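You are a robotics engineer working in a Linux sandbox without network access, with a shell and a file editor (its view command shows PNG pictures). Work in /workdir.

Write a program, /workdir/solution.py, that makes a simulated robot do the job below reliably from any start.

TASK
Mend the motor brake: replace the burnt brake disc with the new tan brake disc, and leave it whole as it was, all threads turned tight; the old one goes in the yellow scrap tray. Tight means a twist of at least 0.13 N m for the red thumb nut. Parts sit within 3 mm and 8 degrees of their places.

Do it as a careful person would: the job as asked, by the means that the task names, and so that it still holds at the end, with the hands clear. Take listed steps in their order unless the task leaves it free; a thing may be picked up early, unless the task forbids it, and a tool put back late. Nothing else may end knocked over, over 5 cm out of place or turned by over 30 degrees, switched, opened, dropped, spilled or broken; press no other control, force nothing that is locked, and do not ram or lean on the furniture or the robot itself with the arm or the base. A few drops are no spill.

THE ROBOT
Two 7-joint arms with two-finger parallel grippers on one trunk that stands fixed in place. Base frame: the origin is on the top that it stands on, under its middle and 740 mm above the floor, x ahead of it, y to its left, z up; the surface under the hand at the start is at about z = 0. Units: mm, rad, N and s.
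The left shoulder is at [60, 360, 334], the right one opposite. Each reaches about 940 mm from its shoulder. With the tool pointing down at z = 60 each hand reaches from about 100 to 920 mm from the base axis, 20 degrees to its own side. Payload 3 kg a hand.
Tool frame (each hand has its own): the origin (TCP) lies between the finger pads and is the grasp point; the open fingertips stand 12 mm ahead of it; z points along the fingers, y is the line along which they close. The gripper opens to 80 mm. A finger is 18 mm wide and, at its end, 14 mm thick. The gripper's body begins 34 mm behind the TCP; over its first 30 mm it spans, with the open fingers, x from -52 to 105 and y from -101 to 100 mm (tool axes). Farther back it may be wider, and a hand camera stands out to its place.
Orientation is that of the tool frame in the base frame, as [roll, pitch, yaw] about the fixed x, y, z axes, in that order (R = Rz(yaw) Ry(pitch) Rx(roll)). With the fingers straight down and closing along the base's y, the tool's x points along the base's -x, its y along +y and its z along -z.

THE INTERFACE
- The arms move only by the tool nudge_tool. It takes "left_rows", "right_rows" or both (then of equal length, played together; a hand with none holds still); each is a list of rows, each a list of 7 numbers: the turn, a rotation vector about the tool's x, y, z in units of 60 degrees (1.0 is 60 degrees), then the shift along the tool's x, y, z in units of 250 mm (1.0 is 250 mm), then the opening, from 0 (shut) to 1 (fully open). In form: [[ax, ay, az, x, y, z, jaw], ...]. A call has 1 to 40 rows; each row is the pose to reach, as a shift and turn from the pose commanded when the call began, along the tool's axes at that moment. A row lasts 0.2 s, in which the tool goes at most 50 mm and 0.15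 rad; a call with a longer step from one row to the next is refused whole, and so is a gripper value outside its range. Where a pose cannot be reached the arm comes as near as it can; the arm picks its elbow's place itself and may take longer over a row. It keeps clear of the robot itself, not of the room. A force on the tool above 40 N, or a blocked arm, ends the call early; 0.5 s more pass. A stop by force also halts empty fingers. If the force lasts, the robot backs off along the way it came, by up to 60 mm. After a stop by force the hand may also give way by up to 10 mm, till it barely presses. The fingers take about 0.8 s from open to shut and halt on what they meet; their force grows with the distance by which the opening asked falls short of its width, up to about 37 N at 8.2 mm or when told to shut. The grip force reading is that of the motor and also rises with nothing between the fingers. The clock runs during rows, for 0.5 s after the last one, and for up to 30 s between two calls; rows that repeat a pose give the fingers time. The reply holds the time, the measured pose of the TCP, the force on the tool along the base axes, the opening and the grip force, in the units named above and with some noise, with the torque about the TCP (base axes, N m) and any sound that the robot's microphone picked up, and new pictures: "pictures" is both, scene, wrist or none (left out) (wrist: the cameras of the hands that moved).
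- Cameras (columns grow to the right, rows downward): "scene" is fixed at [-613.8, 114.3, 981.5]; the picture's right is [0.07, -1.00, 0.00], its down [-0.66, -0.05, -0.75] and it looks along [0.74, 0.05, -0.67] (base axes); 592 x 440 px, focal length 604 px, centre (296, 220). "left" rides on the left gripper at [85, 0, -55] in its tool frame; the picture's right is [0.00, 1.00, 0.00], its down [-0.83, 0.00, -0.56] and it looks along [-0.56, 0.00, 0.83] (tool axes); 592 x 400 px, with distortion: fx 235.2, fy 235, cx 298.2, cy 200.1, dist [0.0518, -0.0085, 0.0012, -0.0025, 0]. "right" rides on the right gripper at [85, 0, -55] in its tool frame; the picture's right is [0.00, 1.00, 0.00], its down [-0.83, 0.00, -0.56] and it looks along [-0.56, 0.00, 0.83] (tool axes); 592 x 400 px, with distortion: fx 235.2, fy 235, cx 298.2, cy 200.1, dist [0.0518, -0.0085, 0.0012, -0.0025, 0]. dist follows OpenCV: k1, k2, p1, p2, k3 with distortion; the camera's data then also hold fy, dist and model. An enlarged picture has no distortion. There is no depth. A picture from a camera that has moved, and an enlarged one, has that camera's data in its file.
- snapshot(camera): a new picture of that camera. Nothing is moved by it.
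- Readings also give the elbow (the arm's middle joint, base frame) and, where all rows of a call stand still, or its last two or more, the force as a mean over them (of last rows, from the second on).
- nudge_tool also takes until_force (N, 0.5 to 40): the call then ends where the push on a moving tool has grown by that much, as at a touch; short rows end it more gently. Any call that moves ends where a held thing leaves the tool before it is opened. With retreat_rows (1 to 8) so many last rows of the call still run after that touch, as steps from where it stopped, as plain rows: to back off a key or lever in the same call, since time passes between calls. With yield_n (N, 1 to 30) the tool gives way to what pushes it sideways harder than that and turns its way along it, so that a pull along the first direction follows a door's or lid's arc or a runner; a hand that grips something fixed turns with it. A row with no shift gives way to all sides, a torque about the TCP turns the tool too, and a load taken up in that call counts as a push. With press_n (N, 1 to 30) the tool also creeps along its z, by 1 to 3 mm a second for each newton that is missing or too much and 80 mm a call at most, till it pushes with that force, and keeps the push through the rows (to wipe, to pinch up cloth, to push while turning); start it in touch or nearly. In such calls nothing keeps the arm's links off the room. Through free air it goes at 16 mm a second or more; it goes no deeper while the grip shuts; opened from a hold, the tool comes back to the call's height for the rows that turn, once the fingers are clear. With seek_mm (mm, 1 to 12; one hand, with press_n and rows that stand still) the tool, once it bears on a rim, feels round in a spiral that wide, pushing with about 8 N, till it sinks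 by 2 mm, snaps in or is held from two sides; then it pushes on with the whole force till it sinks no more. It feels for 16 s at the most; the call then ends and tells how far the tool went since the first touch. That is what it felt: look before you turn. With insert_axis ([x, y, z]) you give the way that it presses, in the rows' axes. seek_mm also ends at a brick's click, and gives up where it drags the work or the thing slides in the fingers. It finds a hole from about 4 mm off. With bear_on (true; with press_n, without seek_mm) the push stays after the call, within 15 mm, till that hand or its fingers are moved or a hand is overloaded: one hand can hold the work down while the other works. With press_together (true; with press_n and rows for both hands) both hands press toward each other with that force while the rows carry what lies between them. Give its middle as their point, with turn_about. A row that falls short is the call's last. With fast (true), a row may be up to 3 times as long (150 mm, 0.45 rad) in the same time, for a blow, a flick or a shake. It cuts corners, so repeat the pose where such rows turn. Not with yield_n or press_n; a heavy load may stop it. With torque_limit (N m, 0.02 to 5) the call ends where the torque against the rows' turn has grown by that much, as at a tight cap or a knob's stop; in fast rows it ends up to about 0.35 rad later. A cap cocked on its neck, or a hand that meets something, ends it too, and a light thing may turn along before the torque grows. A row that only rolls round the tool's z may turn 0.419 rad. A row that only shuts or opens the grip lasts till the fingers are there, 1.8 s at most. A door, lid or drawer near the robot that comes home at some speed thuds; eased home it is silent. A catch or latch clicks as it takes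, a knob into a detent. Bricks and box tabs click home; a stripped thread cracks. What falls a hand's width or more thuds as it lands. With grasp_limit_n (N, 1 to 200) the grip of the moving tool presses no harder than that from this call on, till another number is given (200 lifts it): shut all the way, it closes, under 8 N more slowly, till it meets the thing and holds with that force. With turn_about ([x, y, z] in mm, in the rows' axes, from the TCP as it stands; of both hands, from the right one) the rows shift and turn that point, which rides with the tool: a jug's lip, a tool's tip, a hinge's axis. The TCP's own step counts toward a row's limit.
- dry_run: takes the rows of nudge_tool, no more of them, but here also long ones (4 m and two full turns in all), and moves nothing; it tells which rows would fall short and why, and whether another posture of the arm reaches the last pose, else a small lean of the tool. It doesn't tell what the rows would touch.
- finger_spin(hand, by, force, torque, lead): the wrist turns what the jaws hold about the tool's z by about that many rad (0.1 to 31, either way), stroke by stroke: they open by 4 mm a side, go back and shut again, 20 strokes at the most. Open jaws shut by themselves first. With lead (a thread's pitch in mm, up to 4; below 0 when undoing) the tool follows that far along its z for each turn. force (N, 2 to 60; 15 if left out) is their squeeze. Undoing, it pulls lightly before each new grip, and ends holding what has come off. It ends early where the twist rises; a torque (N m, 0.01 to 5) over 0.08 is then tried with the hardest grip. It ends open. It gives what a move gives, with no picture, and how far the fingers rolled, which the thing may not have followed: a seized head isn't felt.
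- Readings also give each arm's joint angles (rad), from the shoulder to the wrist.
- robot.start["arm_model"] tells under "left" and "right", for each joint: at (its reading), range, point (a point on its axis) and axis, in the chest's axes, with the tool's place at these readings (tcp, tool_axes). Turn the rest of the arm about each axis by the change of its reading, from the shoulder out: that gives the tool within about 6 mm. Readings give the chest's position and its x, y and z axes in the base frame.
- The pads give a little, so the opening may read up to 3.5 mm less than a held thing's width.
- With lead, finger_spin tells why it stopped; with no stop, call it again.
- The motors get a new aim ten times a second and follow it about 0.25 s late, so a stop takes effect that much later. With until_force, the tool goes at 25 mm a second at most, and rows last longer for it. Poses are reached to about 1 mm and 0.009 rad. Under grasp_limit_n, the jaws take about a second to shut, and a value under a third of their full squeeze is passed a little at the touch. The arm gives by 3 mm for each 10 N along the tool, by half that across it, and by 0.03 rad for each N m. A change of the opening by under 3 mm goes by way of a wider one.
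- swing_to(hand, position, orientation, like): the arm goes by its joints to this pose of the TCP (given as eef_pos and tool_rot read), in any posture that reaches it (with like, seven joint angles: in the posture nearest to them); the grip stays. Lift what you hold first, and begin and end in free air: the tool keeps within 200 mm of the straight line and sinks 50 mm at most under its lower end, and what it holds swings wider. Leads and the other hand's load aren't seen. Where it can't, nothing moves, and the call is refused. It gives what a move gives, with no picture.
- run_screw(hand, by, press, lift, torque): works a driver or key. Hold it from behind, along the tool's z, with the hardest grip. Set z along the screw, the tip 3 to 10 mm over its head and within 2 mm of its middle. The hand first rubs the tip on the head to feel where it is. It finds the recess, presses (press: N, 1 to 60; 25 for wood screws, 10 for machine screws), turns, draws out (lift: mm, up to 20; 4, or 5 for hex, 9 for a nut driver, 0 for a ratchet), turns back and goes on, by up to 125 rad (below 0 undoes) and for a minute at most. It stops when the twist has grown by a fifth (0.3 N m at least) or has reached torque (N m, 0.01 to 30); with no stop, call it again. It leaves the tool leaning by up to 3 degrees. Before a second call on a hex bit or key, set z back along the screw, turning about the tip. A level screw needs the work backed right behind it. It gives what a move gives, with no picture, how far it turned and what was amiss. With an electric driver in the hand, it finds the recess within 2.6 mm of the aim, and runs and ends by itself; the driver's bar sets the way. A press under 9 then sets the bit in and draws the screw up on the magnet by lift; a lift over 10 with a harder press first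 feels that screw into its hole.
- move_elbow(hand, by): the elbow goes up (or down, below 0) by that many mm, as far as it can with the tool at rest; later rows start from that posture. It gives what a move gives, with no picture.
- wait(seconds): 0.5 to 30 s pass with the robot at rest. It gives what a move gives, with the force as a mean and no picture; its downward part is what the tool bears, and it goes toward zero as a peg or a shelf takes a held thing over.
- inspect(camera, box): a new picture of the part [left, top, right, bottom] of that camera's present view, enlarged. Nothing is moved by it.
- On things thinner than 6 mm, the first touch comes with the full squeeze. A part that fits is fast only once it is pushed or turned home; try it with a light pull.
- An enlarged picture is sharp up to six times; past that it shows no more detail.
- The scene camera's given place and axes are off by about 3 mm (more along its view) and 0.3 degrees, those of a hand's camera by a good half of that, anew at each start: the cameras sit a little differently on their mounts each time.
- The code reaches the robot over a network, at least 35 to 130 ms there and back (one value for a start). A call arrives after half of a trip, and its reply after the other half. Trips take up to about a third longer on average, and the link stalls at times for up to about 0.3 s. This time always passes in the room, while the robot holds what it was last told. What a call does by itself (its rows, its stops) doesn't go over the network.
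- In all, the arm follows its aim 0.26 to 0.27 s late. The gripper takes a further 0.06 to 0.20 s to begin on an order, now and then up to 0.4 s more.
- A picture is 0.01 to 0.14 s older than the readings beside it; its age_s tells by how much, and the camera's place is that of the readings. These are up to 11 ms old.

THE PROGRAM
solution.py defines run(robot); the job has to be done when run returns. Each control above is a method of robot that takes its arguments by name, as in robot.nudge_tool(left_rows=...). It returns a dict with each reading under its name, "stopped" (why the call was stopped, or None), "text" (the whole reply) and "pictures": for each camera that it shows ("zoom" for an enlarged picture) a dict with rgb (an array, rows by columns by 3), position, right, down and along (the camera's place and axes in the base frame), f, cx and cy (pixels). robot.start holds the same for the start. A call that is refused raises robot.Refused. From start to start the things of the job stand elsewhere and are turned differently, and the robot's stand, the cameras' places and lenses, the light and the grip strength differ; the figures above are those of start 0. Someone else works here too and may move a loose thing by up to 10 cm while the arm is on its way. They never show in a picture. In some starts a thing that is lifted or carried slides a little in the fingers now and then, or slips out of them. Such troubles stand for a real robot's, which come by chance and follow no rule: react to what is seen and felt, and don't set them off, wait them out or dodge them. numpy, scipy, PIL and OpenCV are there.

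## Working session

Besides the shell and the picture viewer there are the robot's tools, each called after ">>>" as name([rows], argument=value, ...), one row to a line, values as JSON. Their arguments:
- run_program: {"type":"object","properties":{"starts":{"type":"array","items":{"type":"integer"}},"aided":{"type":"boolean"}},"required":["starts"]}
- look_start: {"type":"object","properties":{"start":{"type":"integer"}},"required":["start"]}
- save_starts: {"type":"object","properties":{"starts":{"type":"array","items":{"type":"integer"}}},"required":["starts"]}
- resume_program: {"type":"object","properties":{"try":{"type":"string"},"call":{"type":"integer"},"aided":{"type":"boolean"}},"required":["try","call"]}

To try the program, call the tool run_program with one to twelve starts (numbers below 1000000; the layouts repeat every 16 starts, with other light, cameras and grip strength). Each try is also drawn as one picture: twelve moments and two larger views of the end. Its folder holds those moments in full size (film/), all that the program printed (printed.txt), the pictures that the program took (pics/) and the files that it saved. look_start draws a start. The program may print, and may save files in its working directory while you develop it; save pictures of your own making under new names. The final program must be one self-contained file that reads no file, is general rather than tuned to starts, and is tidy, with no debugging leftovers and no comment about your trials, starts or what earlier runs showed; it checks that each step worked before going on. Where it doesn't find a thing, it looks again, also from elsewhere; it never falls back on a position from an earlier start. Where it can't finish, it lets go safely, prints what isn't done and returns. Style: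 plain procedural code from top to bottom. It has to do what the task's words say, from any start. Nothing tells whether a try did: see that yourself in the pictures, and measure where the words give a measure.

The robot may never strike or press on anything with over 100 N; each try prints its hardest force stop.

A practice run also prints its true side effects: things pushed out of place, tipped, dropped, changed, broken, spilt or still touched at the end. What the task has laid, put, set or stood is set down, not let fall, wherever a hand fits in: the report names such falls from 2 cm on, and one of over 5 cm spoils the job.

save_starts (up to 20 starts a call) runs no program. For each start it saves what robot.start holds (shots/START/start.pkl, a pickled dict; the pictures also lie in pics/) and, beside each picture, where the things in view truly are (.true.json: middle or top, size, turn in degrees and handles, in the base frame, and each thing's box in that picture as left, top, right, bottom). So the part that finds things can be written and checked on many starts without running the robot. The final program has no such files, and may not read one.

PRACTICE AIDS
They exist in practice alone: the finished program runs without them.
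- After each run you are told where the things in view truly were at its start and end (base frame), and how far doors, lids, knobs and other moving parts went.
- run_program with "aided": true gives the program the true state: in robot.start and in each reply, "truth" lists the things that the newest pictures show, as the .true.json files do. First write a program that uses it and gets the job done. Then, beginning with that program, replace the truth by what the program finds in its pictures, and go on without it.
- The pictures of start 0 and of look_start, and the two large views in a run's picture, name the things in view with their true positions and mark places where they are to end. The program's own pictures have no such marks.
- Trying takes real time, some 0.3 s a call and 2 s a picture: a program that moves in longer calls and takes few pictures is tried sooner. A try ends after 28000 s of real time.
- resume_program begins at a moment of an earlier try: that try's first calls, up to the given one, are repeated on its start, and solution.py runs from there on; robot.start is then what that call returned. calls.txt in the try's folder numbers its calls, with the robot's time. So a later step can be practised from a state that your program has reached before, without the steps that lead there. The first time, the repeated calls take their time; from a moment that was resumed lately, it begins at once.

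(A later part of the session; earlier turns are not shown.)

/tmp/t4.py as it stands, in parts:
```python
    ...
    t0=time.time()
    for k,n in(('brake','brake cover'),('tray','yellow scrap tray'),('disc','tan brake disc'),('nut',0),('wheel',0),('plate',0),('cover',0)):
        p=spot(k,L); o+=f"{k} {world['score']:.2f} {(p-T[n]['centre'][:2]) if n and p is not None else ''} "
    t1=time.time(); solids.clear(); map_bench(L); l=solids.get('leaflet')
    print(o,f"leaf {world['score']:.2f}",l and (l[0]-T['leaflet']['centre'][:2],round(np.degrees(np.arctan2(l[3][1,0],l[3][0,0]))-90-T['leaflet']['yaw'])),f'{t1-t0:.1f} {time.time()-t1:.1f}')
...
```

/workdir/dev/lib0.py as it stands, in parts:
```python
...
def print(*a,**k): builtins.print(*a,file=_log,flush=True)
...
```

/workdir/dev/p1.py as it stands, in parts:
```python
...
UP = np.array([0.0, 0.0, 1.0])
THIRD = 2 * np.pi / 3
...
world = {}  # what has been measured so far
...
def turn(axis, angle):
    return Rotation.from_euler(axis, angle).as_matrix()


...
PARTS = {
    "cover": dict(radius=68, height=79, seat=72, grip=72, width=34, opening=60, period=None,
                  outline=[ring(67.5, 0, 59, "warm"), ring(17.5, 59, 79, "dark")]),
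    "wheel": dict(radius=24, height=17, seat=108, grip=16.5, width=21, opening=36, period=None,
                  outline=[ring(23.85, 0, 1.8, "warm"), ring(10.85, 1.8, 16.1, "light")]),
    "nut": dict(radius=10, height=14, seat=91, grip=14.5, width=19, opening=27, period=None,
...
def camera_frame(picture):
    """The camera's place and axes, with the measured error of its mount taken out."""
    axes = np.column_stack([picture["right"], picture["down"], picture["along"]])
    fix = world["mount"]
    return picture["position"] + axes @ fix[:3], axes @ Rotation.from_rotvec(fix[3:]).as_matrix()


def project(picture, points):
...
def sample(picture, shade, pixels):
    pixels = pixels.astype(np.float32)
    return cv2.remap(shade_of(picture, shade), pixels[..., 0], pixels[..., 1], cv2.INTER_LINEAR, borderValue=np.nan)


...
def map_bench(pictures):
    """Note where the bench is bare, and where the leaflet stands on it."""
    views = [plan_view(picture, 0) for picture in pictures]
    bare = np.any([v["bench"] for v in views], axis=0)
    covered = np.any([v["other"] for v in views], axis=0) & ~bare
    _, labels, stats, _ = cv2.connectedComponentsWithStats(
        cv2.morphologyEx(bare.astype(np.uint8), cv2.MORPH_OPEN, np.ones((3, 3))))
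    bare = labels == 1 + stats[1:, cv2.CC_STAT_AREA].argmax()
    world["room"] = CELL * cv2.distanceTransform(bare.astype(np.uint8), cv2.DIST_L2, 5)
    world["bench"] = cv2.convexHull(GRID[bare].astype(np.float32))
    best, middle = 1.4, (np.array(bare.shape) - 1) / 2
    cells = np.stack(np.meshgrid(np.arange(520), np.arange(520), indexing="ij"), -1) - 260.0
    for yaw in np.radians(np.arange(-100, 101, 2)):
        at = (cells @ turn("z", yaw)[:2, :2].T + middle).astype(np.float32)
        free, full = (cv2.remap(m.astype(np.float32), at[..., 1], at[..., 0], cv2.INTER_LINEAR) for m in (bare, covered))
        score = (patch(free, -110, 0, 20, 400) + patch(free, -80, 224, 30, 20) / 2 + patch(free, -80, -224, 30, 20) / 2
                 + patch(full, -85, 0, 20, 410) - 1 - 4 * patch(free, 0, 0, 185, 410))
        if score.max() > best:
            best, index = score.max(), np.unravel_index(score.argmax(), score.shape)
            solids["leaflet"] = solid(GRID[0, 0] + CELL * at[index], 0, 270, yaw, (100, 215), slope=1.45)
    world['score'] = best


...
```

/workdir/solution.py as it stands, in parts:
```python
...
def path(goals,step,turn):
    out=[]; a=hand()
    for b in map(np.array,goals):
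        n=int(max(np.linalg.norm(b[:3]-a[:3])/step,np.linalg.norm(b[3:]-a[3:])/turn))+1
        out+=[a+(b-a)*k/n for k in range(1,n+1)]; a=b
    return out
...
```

View /workdir/pics/a.png

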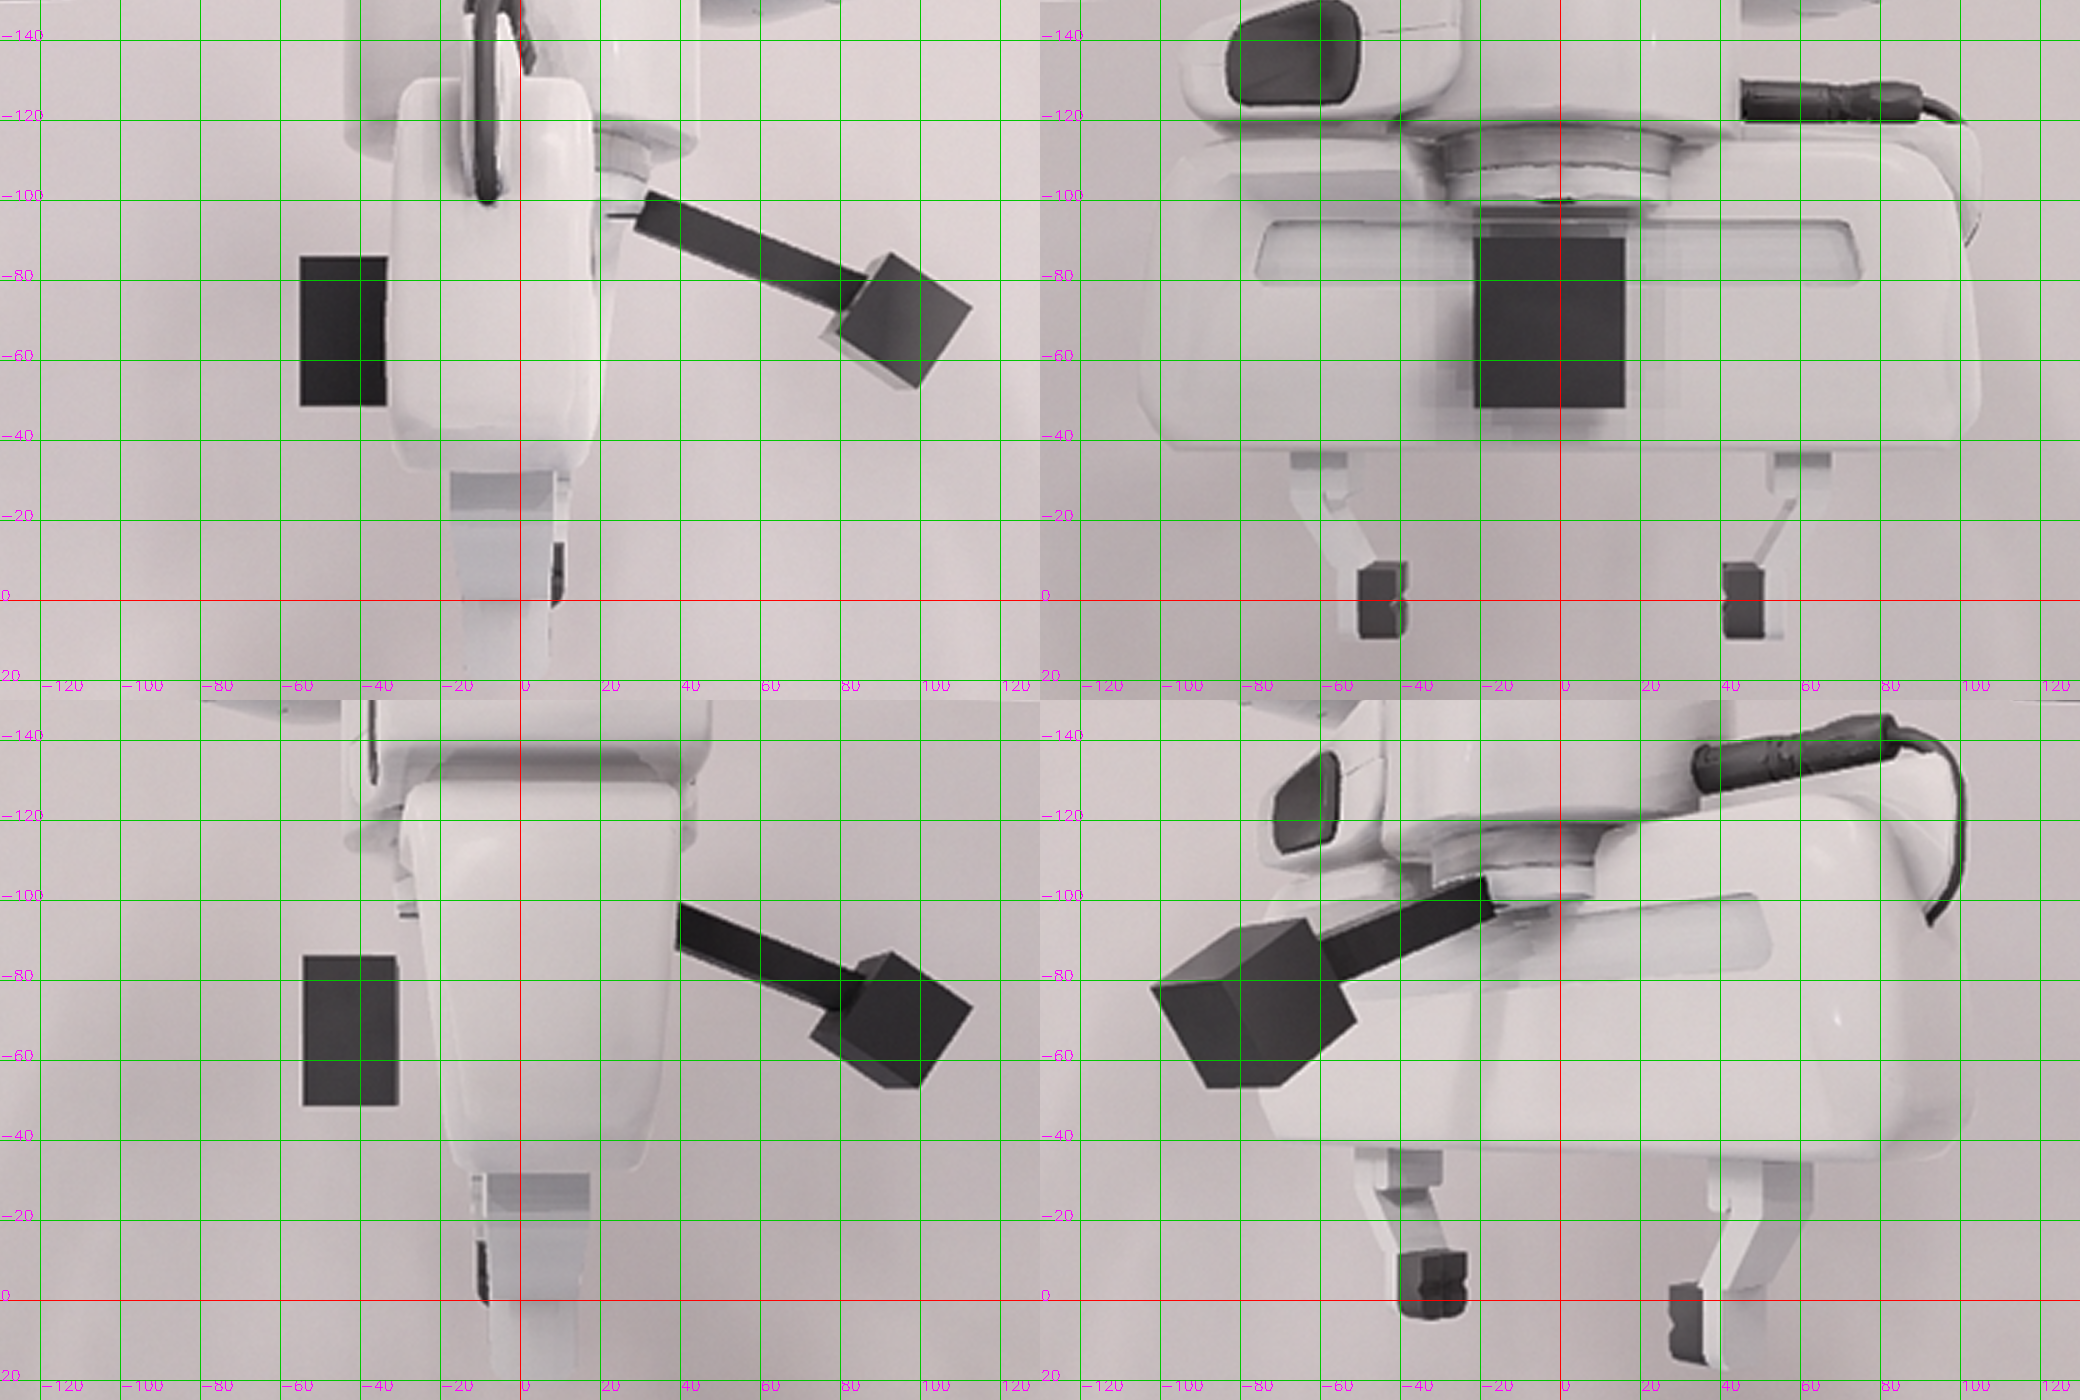

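```bash
cd /workdir; sed -i "s/('tray','yellow scrap tray')/('tray','brk scrap')/; s/(p-T\[n\]\['centre'\]\[:2\])/(p-(T[n].get('centre') or T[n]['top'])[:2])/" /tmp/t4.py; python3 /tmp/t4.py
```

```text
1 brake 1.00 [ 4.1 -4.8] tray 1.00 [ 1.9 -3.9] disc 0.86 [ 1.2 -2.4] nut 0.04  wheel 0.79  plate 0.59  cover 1.00   leaf 1.78 (array([7.9, 1. ]), 2) 0.9 0.9
10 brake 1.00 [-1.9 -0.7] tray 1.00 [-2.6 -1.2] disc 0.88 [-4.   0.5] nut 0.01  wheel 0.87  plate 0.67  cover 0.93   leaf 1.80 (array([ 5.6, -1. ]), 2) 0.9 0.9
11 brake 1.00 [-0.9 -3.7] tray 1.00 [-1.  -2.8] disc 0.87 [ 0.5 -1.5] nut 0.02  wheel 0.87  plate 0.59  cover 0.98   leaf 1.73 (array([ 5.6, -0.8]), 2) 0.9 0.8
12 brake 1.00 [ 4.4 -1.4] tray 1.00 [1.2 1.2] disc 0.87 [-1.5  1.5] nut 0.03  wheel 0.80  plate 0.59  cover 1.00   leaf 1.68 (array([5.4, 3.8]), 1) 0.8 0.7
13 brake 1.00 [ 0.6 -3.4] tray 1.00 [ 0.6 -2.6] disc 0.89 [ 1.  -0.5] nut 0.00  wheel 0.88  plate 0.59  cover 0.99   leaf 1.85 (array([3.2, 2.9]), 2) 0.8 0.8
14 brake 1.00 [ 1.2 -0.2] tray 1.00 [ 0.6 -1. ] disc 0.82 [0.6 0.8] nut 0.00  wheel 0.88  plate 0.67  cover 0.97   leaf 1.80 (array([3.6, 0.3]), 2) 0.8 0.9
15 brake 1.00 [-0.1  0.2] tray 1.00 [1.7 0.1] disc 0.83 [ 0.5 -0.5] nut 0.03  wheel 0.83  plate 0.59  cover 0.94   leaf 1.40 None 0.9 0.9
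2 brake 1.00 [ 2.1 -4.2] tray 1.00 [ 3.1 -3.5] disc 0.90 [ 2.5 -0.5] nut 0.02  wheel 0.88  plate 0.59  cover 0.99   leaf 1.59 (array([-0.5, -2.6]), 3) 0.9 0.9
3 brake 1.00 [-0.3  1.4] tray 1.00 [0.6 1. ] disc 0.75 [0. 1.] nut 0.03  wheel 0.90  plate 1.00  cover 0.93   leaf 1.64 (array([2.6, 4. ]), 1) 0.9 0.8
4 brake 1.00 [ 1.2 -7.1] tray 1.00 [ 4. -5.] disc 0.82 [ 2.2 -3.4] nut 0.00  wheel 0.78  plate 0.59  cover 0.98   leaf 1.71 (array([ 2.7, -1.4]), 2) 0.9 0.8
5 brake 1.00 [1.9 0.4] tray 1.00 [4.2 2.4] disc 0.88 [0.8 0.4] nut 0.00  wheel 0.90  plate 0.60  cover 0.92   leaf 1.46 (array([ 1.9, -5.6]), 0) 0.9 0.8
7 brake 1.00 [ 2.9 -2.7] tray 1.00 [ 1.5 -4.1] disc 0.88 [ 1.5 -3.5] nut 0.00  wheel 0.82  plate 0.59  cover 0.97   leaf 1.40 None 0.9 0.9
```

View /workdir/pics/a.png

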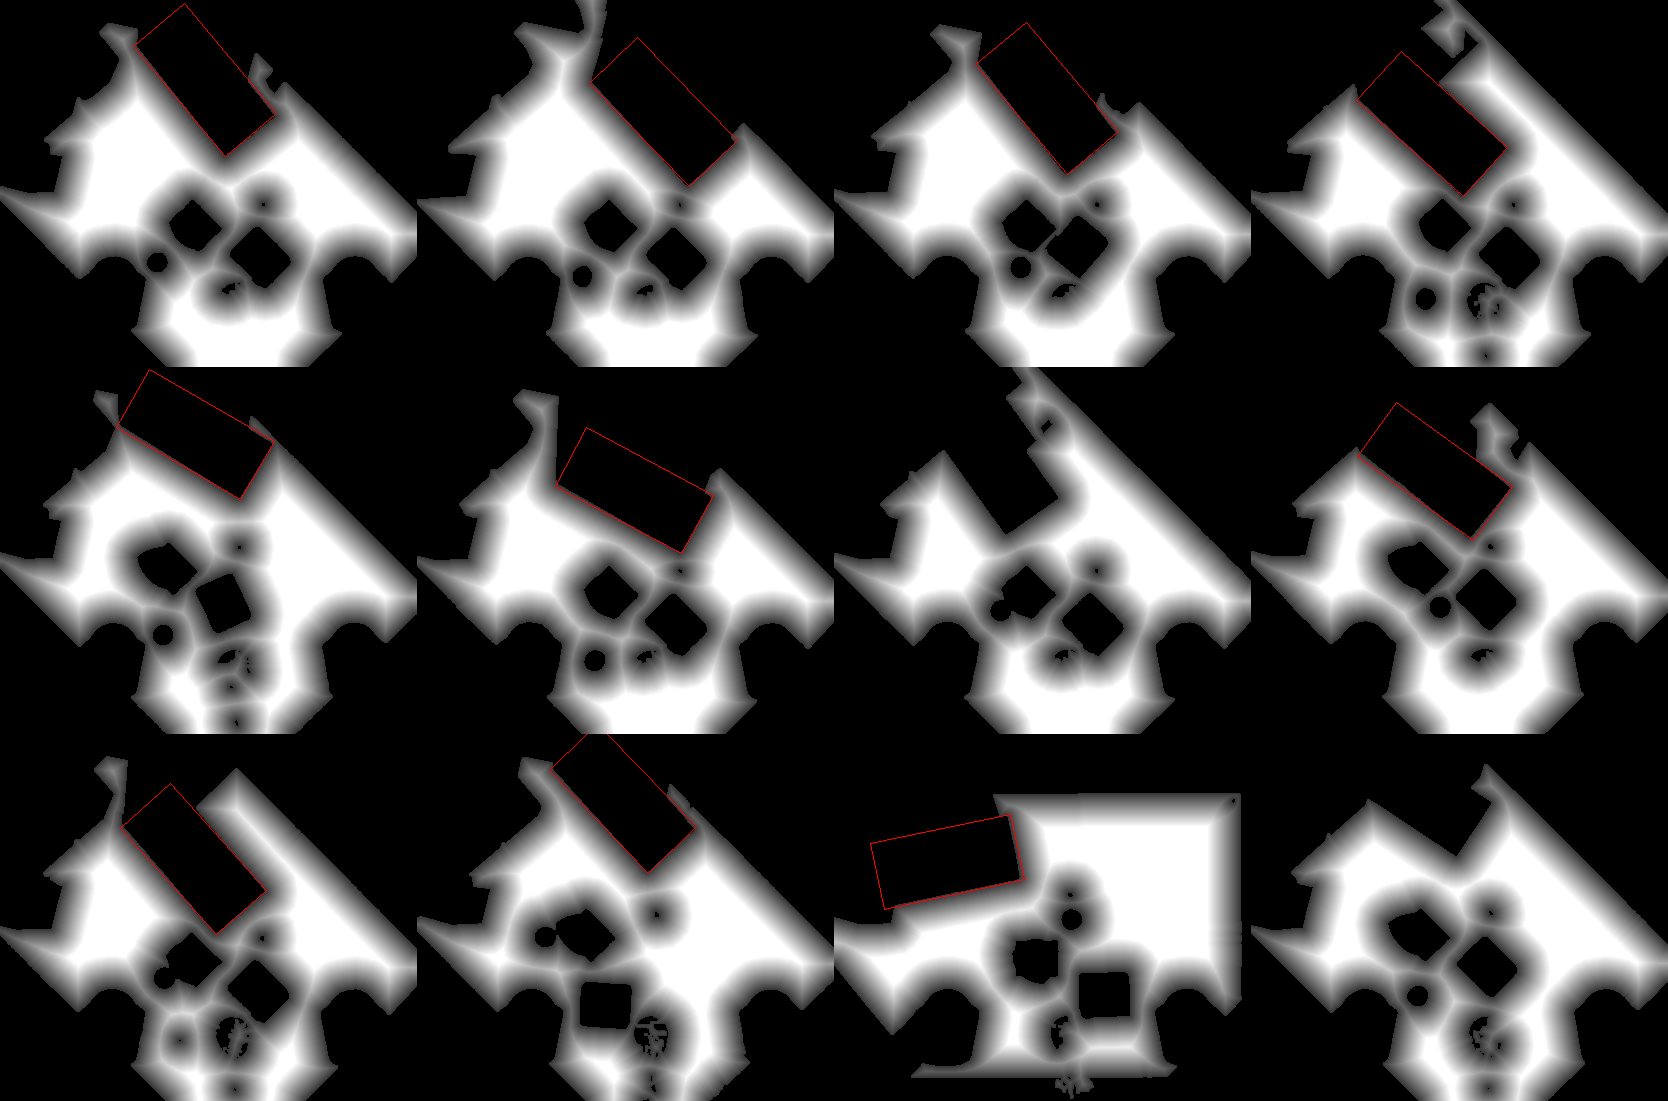

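```bash
cd /workdir; sed -i 's/best, middle = 1.4,/best, middle = 1.2,/' dev/p1.py; sed -i "s/if n and p is not None else ''/if n and p is not None else p/; s/solids.clear(); map_bench(L)/solids.clear(); st=pickle.load(open(f'shots\/{s}\/start.pkl','rb'))['pictures']; map_bench(L+[st['left'],st['right']])/" /tmp/t4.py; python3 /tmp/t4.py | sed 's/.*nut/nut/'
```

```text
nut 0.04 None wheel 0.79 [ 23.2 -21.4] plate 0.59 [ 81.  -90.8] cover 1.00 [228.6 116.1]  leaf 1.96 (array([ 6.7, -3.3]), 0) 0.9 0.7
nut 0.01 None wheel 0.87 [-40.7 -22.5] plate 0.67 [782.4 -52.4] cover 0.93 [207.4 127.6]  leaf 1.99 (array([ 4. , -2.2]), 0) 0.7 0.7
nut 0.02 None wheel 0.87 [-38. -25.] plate 0.59 [205.9 -36.8] cover 0.98 [172.7 128.8]  leaf 1.95 (array([ 3.7, -3.2]), 0) 0.7 0.7
nut 0.03 None wheel 0.80 [-26.9  31.4] plate 0.59 [136.3 -31.3] cover 1.00 [225.1 125.4]  leaf 1.97 (array([3.4, 1.6]), 1) 0.8 0.8
nut 0.00 None wheel 0.88 [-28.4 -34.8] plate 0.59 [145.1  35.8] cover 0.99 [306.8 215.1]  leaf 1.99 (array([ 2.5, -1.1]), 0) 0.8 0.8
nut 0.00 None wheel 0.88 [-72.7 -22.4] plate 0.67 [717.3  95.3] cover 0.97 [179.1 125.8]  leaf 2.00 (array([ 4.1, -3.3]), 0) 0.9 1.1
nut 0.03 None wheel 0.83 [ 29.1 -11. ] plate 0.59 [155.8 -46.5] cover 0.94 [179.3 127.2]  leaf 1.96 (array([ 7.5, -3.8]), 1) 1.0 0.9
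nut 0.02 None wheel 0.88 [-20.4  23. ] plate 0.59 [155.9 -15.1] cover 0.99 [306.8 215.3]  leaf 2.00 (array([ 5.1, -2. ]), 1) 0.9 0.9
nut 0.03 None wheel 0.90 [-104.  230.] plate 1.00 [387.2  55.8] cover 0.93 [176.  129.1]  leaf 1.99 (array([2.2, 0.1]), -1) 1.0 1.1
nut 0.00 None wheel 0.78 [-22.   22.4] plate 0.59 [114.2 171.3] cover 0.98 [263.9 202.9]  leaf 1.92 (array([ 5.5, -3.5]), 0) 1.1 1.0
nut 0.00 None wheel 0.90 [-72.3 -21.6] plate 0.60 [ 143.1 -152. ] cover 0.92 [184.8  89. ]  leaf 1.46 (array([ 1.9, -5.6]), 0) 1.1 1.0
nut 0.00 None wheel 0.82 [-21.2  20.2] plate 0.59 [155.5 -18.6] cover 0.97 [267.9 214.3]  leaf 1.97 (array([7.2, 0.1]), 2) 1.1 1.0
```

```bash
cd /workdir; cat > dev/p2.py <<'E'


def silhouette(curve, origin, axes, eye):
    """The points of a curve that show as its edge from the eye, with their outward normals."""
    points, normals, low, high, _ = curve
    facing = np.sum((axes.T @ (eye - origin) - points) * normals, axis=1) > 0
    return origin + (points + np.outer(np.where(facing, low, high), UP)) @ axes.T, normals @ axes.T


def behind_fingers(picture, points):
    position, axes = picture["tool"]
    rays = points[:, None] + np.linspace(0, 0.9, 40)[:, None] * (camera_frame(picture)[0] - points)[:, None]
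    x, y, z = np.moveaxis((rays - position) @ axes, -1, 0)
    y = np.abs(y) - picture["opening"] / 2
    return np.any((np.abs(x) < 11) & (y > -1) & (y < 17 + np.clip(-z - 8, 0, 24) / 2) & (z < 13), axis=1)


def find_edges(picture, curve, origin, axes, reach):
    """Search across a curve for the sharpest fall of its shade: where, which way, how large, whether found."""
    points, normals = silhouette(curve, origin, axes, camera_frame(picture)[0])
    pixels = project(picture, points)
    across = (project(picture, points + 0.1 * np.cross(axes[:, 2], normals)) - pixels)[:, ::-1] * [1, -1]
    across *= np.sign(np.sum((project(picture, points + 0.1 * normals) - pixels) * across, axis=1))[:, None]
    across /= np.linalg.norm(across, axis=1)[:, None] + 1e-9
    scale = picture["f"] / np.mean((points - picture["position"]) @ picture["along"])
    steps = np.linspace(-1, 1, 61) * max(reach * scale, 3.5)
    values = sample(picture, curve[4], pixels[:, None] + steps[:, None] * across[:, None])
    fall = (values[:, :-2] - values[:, 2:]) / (steps[2] - steps[0])
    shown = np.isfinite(fall).all(axis=1) & ~behind_fingers(picture, points)
    fall = np.nan_to_num(fall)
    best, steepest = fall.argmax(axis=1), fall.max(axis=1)
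    steps = steps[1:-1]
    weight = np.clip(fall - 0.6 * steepest[:, None], 0, None) * (np.abs(steps - steps[best, None]) < 2.5)
    offset = weight @ steps / (weight.sum(axis=1) + 1e-9)
    found = shown & (steepest > 0.006) & (best > 0) & (best < len(steps) - 1)
    return pixels + offset[:, None] * across, across / scale, shown, found


def fit_outline(pictures, outline, origin, axes, spread, reach, basis=np.eye(3)):
    """Fit a pose to the edges in the pictures; return it and the share of the outline that agrees.

    spread is the expected error of the shift and the turn along the basis (0 holds one fixed).
    With six numbers more, the error of the camera's mount is fitted as well.
    """
    spread = np.array(spread, float)
    free = np.flatnonzero(spread)
    views = [(picture, curve) for picture in pictures for curve in outline]

    def pose(x):
        full = np.zeros(len(spread))
        full[free] = x * spread[free]
        if len(full) > 6:
            world["mount"] = full[6:]
        return origin + basis @ full[:3], Rotation.from_rotvec(basis @ full[3:6]).as_matrix() @ axes

    def misses(x):
        at, out = pose(x), []
        for (picture, curve), (pixels, across, _, found) in zip(views, edges):
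            points = silhouette(curve, *at, camera_frame(picture)[0])[0]
            out.append(np.sum((project(picture, points) - pixels) * across, axis=1)[found])
        return np.concatenate(out)

    def cost(x):
        miss = misses(x) / (0.15 * max(span, 1))
        return np.concatenate([0.5 * np.sign(miss) * np.sqrt(np.log1p(miss ** 2)), x])

    x = np.zeros(len(free))
    for span in (reach, reach, reach / 2, reach / 4 + 0.3, 0.9, 0.9):
        edges = [find_edges(*view, *pose(x), span) for view in views]
        x = least_squares(cost, x, max_nfev=10).x
    slack = max(0.45, 0.8 * np.linalg.norm(edges[0][1][0]))
    share = np.sum(np.abs(misses(x)) < slack) / max(sum(edge[2].sum() for edge in edges), 30)
    return (*pose(x), share)


def level_view(picture, shade, origin, axes, radius):
    """A round patch of a part's plane as seen from above, with each pixel's place as a complex number."""
    steps = np.linspace(-radius, radius, 141)
    x, y = np.meshgrid(steps, steps, indexing="ij")
    values = sample(picture, shade, project(picture, origin + np.dstack([x, y, 0 * x]) @ axes.T))
    return np.nan_to_num(values, nan=float(np.median(picture[shade]))), x + 1j * y


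def square_turn(pictures, origin, axes):
    """The turn of the square hole in a disc's hub, from the directions of the edges round it."""
    total = 0
    for picture in pictures:
        values, at = level_view(picture, "light", origin + 18 * axes[:, 2], axes, 12)
        dx, dy = np.gradient(cv2.GaussianBlur(values, (0, 0), 1.2))
        slope = (dx + 1j * dy)[(np.abs(at) > 6) & (np.abs(at) < 11)]
        total += np.sum(np.abs(slope) * np.exp(4j * np.angle(slope)))
    return np.angle(total) / 4


def plate_turn(picture, place):
    """The turn of the plate's corners, roughly."""
    values, at = level_view(picture, "warm", place[:3] + 4 * UP, np.eye(3), 58)
    return np.angle(np.sum((values * np.exp(3j * np.angle(at)))[(np.abs(at) > 36) & (np.abs(at) < 58)])) / 3
E
cat > /tmp/t5.py <<'E'
import sys,pickle,glob,time,json; sys.path.insert(0,'/workdir/dev')
exec(open('/workdir/dev/p1.py').read()+open('/workdir/dev/p2.py').read())
from fit0 import load as ld
from PIL import Image
np.set_printoptions(precision=3,suppress=True,linewidth=160)
C=np.column_stack([[0,1,0],[-.828,0,-.561],[-.561,0,.828]])
def load(f,w=80):
    p=ld(f); A=np.column_stack([p['right'],p['down'],p['along']]); R=A@C.T; p['tool']=(p['position']-R@[85,0,-55],R); p['opening']=w; return p
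G=lambda s:[load(f) for f in sorted(glob.glob(s))]
world['mount']=np.array([.732,-.807,1.139,.0039,.0043,.007])
B=np.array([293.6,187.8,78]); E=np.eye(3)
for n in('old','shaft','plate'):
    L=G(f'runs/013_start0/{n}_*.pkl'); print(n,[np.degrees(square_turn([p],B,E)).round(1) for p in L],np.degrees(square_turn(L,B,E)))
for p in G('runs/013_start0/new_*.pkl'):
    t=time.time(); o,R,s=fit_outline([p],PARTS['disc']['outline'],np.array([362,113,0.]),E,[5,5,0,0,0,0],5); print(o,s,np.degrees(square_turn([p],o,E)),time.time()-t)
for p in G('runs/014_start0/wheel_*.pkl'):
    o,R,s=fit_outline([p],PARTS['wheel']['outline'],np.array([453,332,0.]),E,[5,5,0,0,0,0],5); print(o,s)
for p in G('runs/013_start0/platedown_*.pkl'):
    a=plate_turn(p,np.array([483,238,0.])); o,R,s=fit_outline([p],PARTS['plate']['outline'],np.array([483,238,0.]),turn('z',a),[5,5,0,0,0,.2],5); print(o,s,a+THIRD,np.arctan2(R[1,0],R[0,0])+THIRD)
for f,k,w,g in(('runs/012_start0/pics/200_zoom.png','nut',19,14),('runs/005_start0/pics/038_zoom.png','wheel',21,16),('runs/005_start0/pics/040_zoom.png','wheel',21,16),('runs/003_start0/pics/010_right.png','cover',34,72)):
    p=load(f,w); P,T=p['tool']; A=T@np.diag([-1,1,-1])
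    for sp in([3,.5,3,0,.1,0],[3,.5,3,0,0,0]):
        o,R,s=fit_outline([p],PARTS[k]['outline'],P+g*T[:,2],A,sp,4,T); print(k,T.T@(o-P),np.degrees(Rotation.from_matrix(A.T@R).as_rotvec()),s)
E
python3 /tmp/t5.py
```

```text
old [np.float32(42.2), np.float32(41.1), np.float32(43.2)] 42.16389
shaft [np.float32(39.5), np.float32(37.3), np.float32(39.9)] 38.984043
plate [np.float32(42.1), np.float32(43.7), np.float32(44.8)] 43.40939
[359.55  115.376   0.   ] 1.0 15.78997 0.03902292251586914
[359.494 115.431   0.   ] 1.0 15.8876 0.03136014938354492
[449.982 330.484   0.   ] 0.984375
[449.941 330.321   0.   ] 0.9609375
[450.013 330.326   0.   ] 0.953125
[450.049 330.314   0.   ] 0.984375
[449.844 330.489   0.   ] 0.9765625
[450.158 330.433   0.   ] 0.796875
[480.584 239.875   0.   ] 1.0 2.4357671771488056 2.429268199635427
nut [-0.718 -0.307 13.123] [-0.    -2.563 -0.   ] 0.8409090909090909
nut [ 0.294 -0.319 12.517] [0. 0. 0.] 0.7954545454545454
wheel [-0.961 -0.325 16.446] [ 0.     0.694 -0.   ] 0.5555555555555556
wheel [-1.295 -0.321 16.629] [-0. -0.  0.] 0.5609756097560976
wheel [ 0.988 -0.348 15.157] [ 0.     3.547 -0.   ] 0.74
wheel [ 1.366 -0.327 14.118] [ 0. -0. -0.] 0.6382978723404256
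cover [ 1.685 -0.294 73.737] [-0.     3.646  0.   ] 0.5408163265306123
cover [-0.499 -0.481 73.638] [-0. -0.  0.] 0.48514851485148514
```

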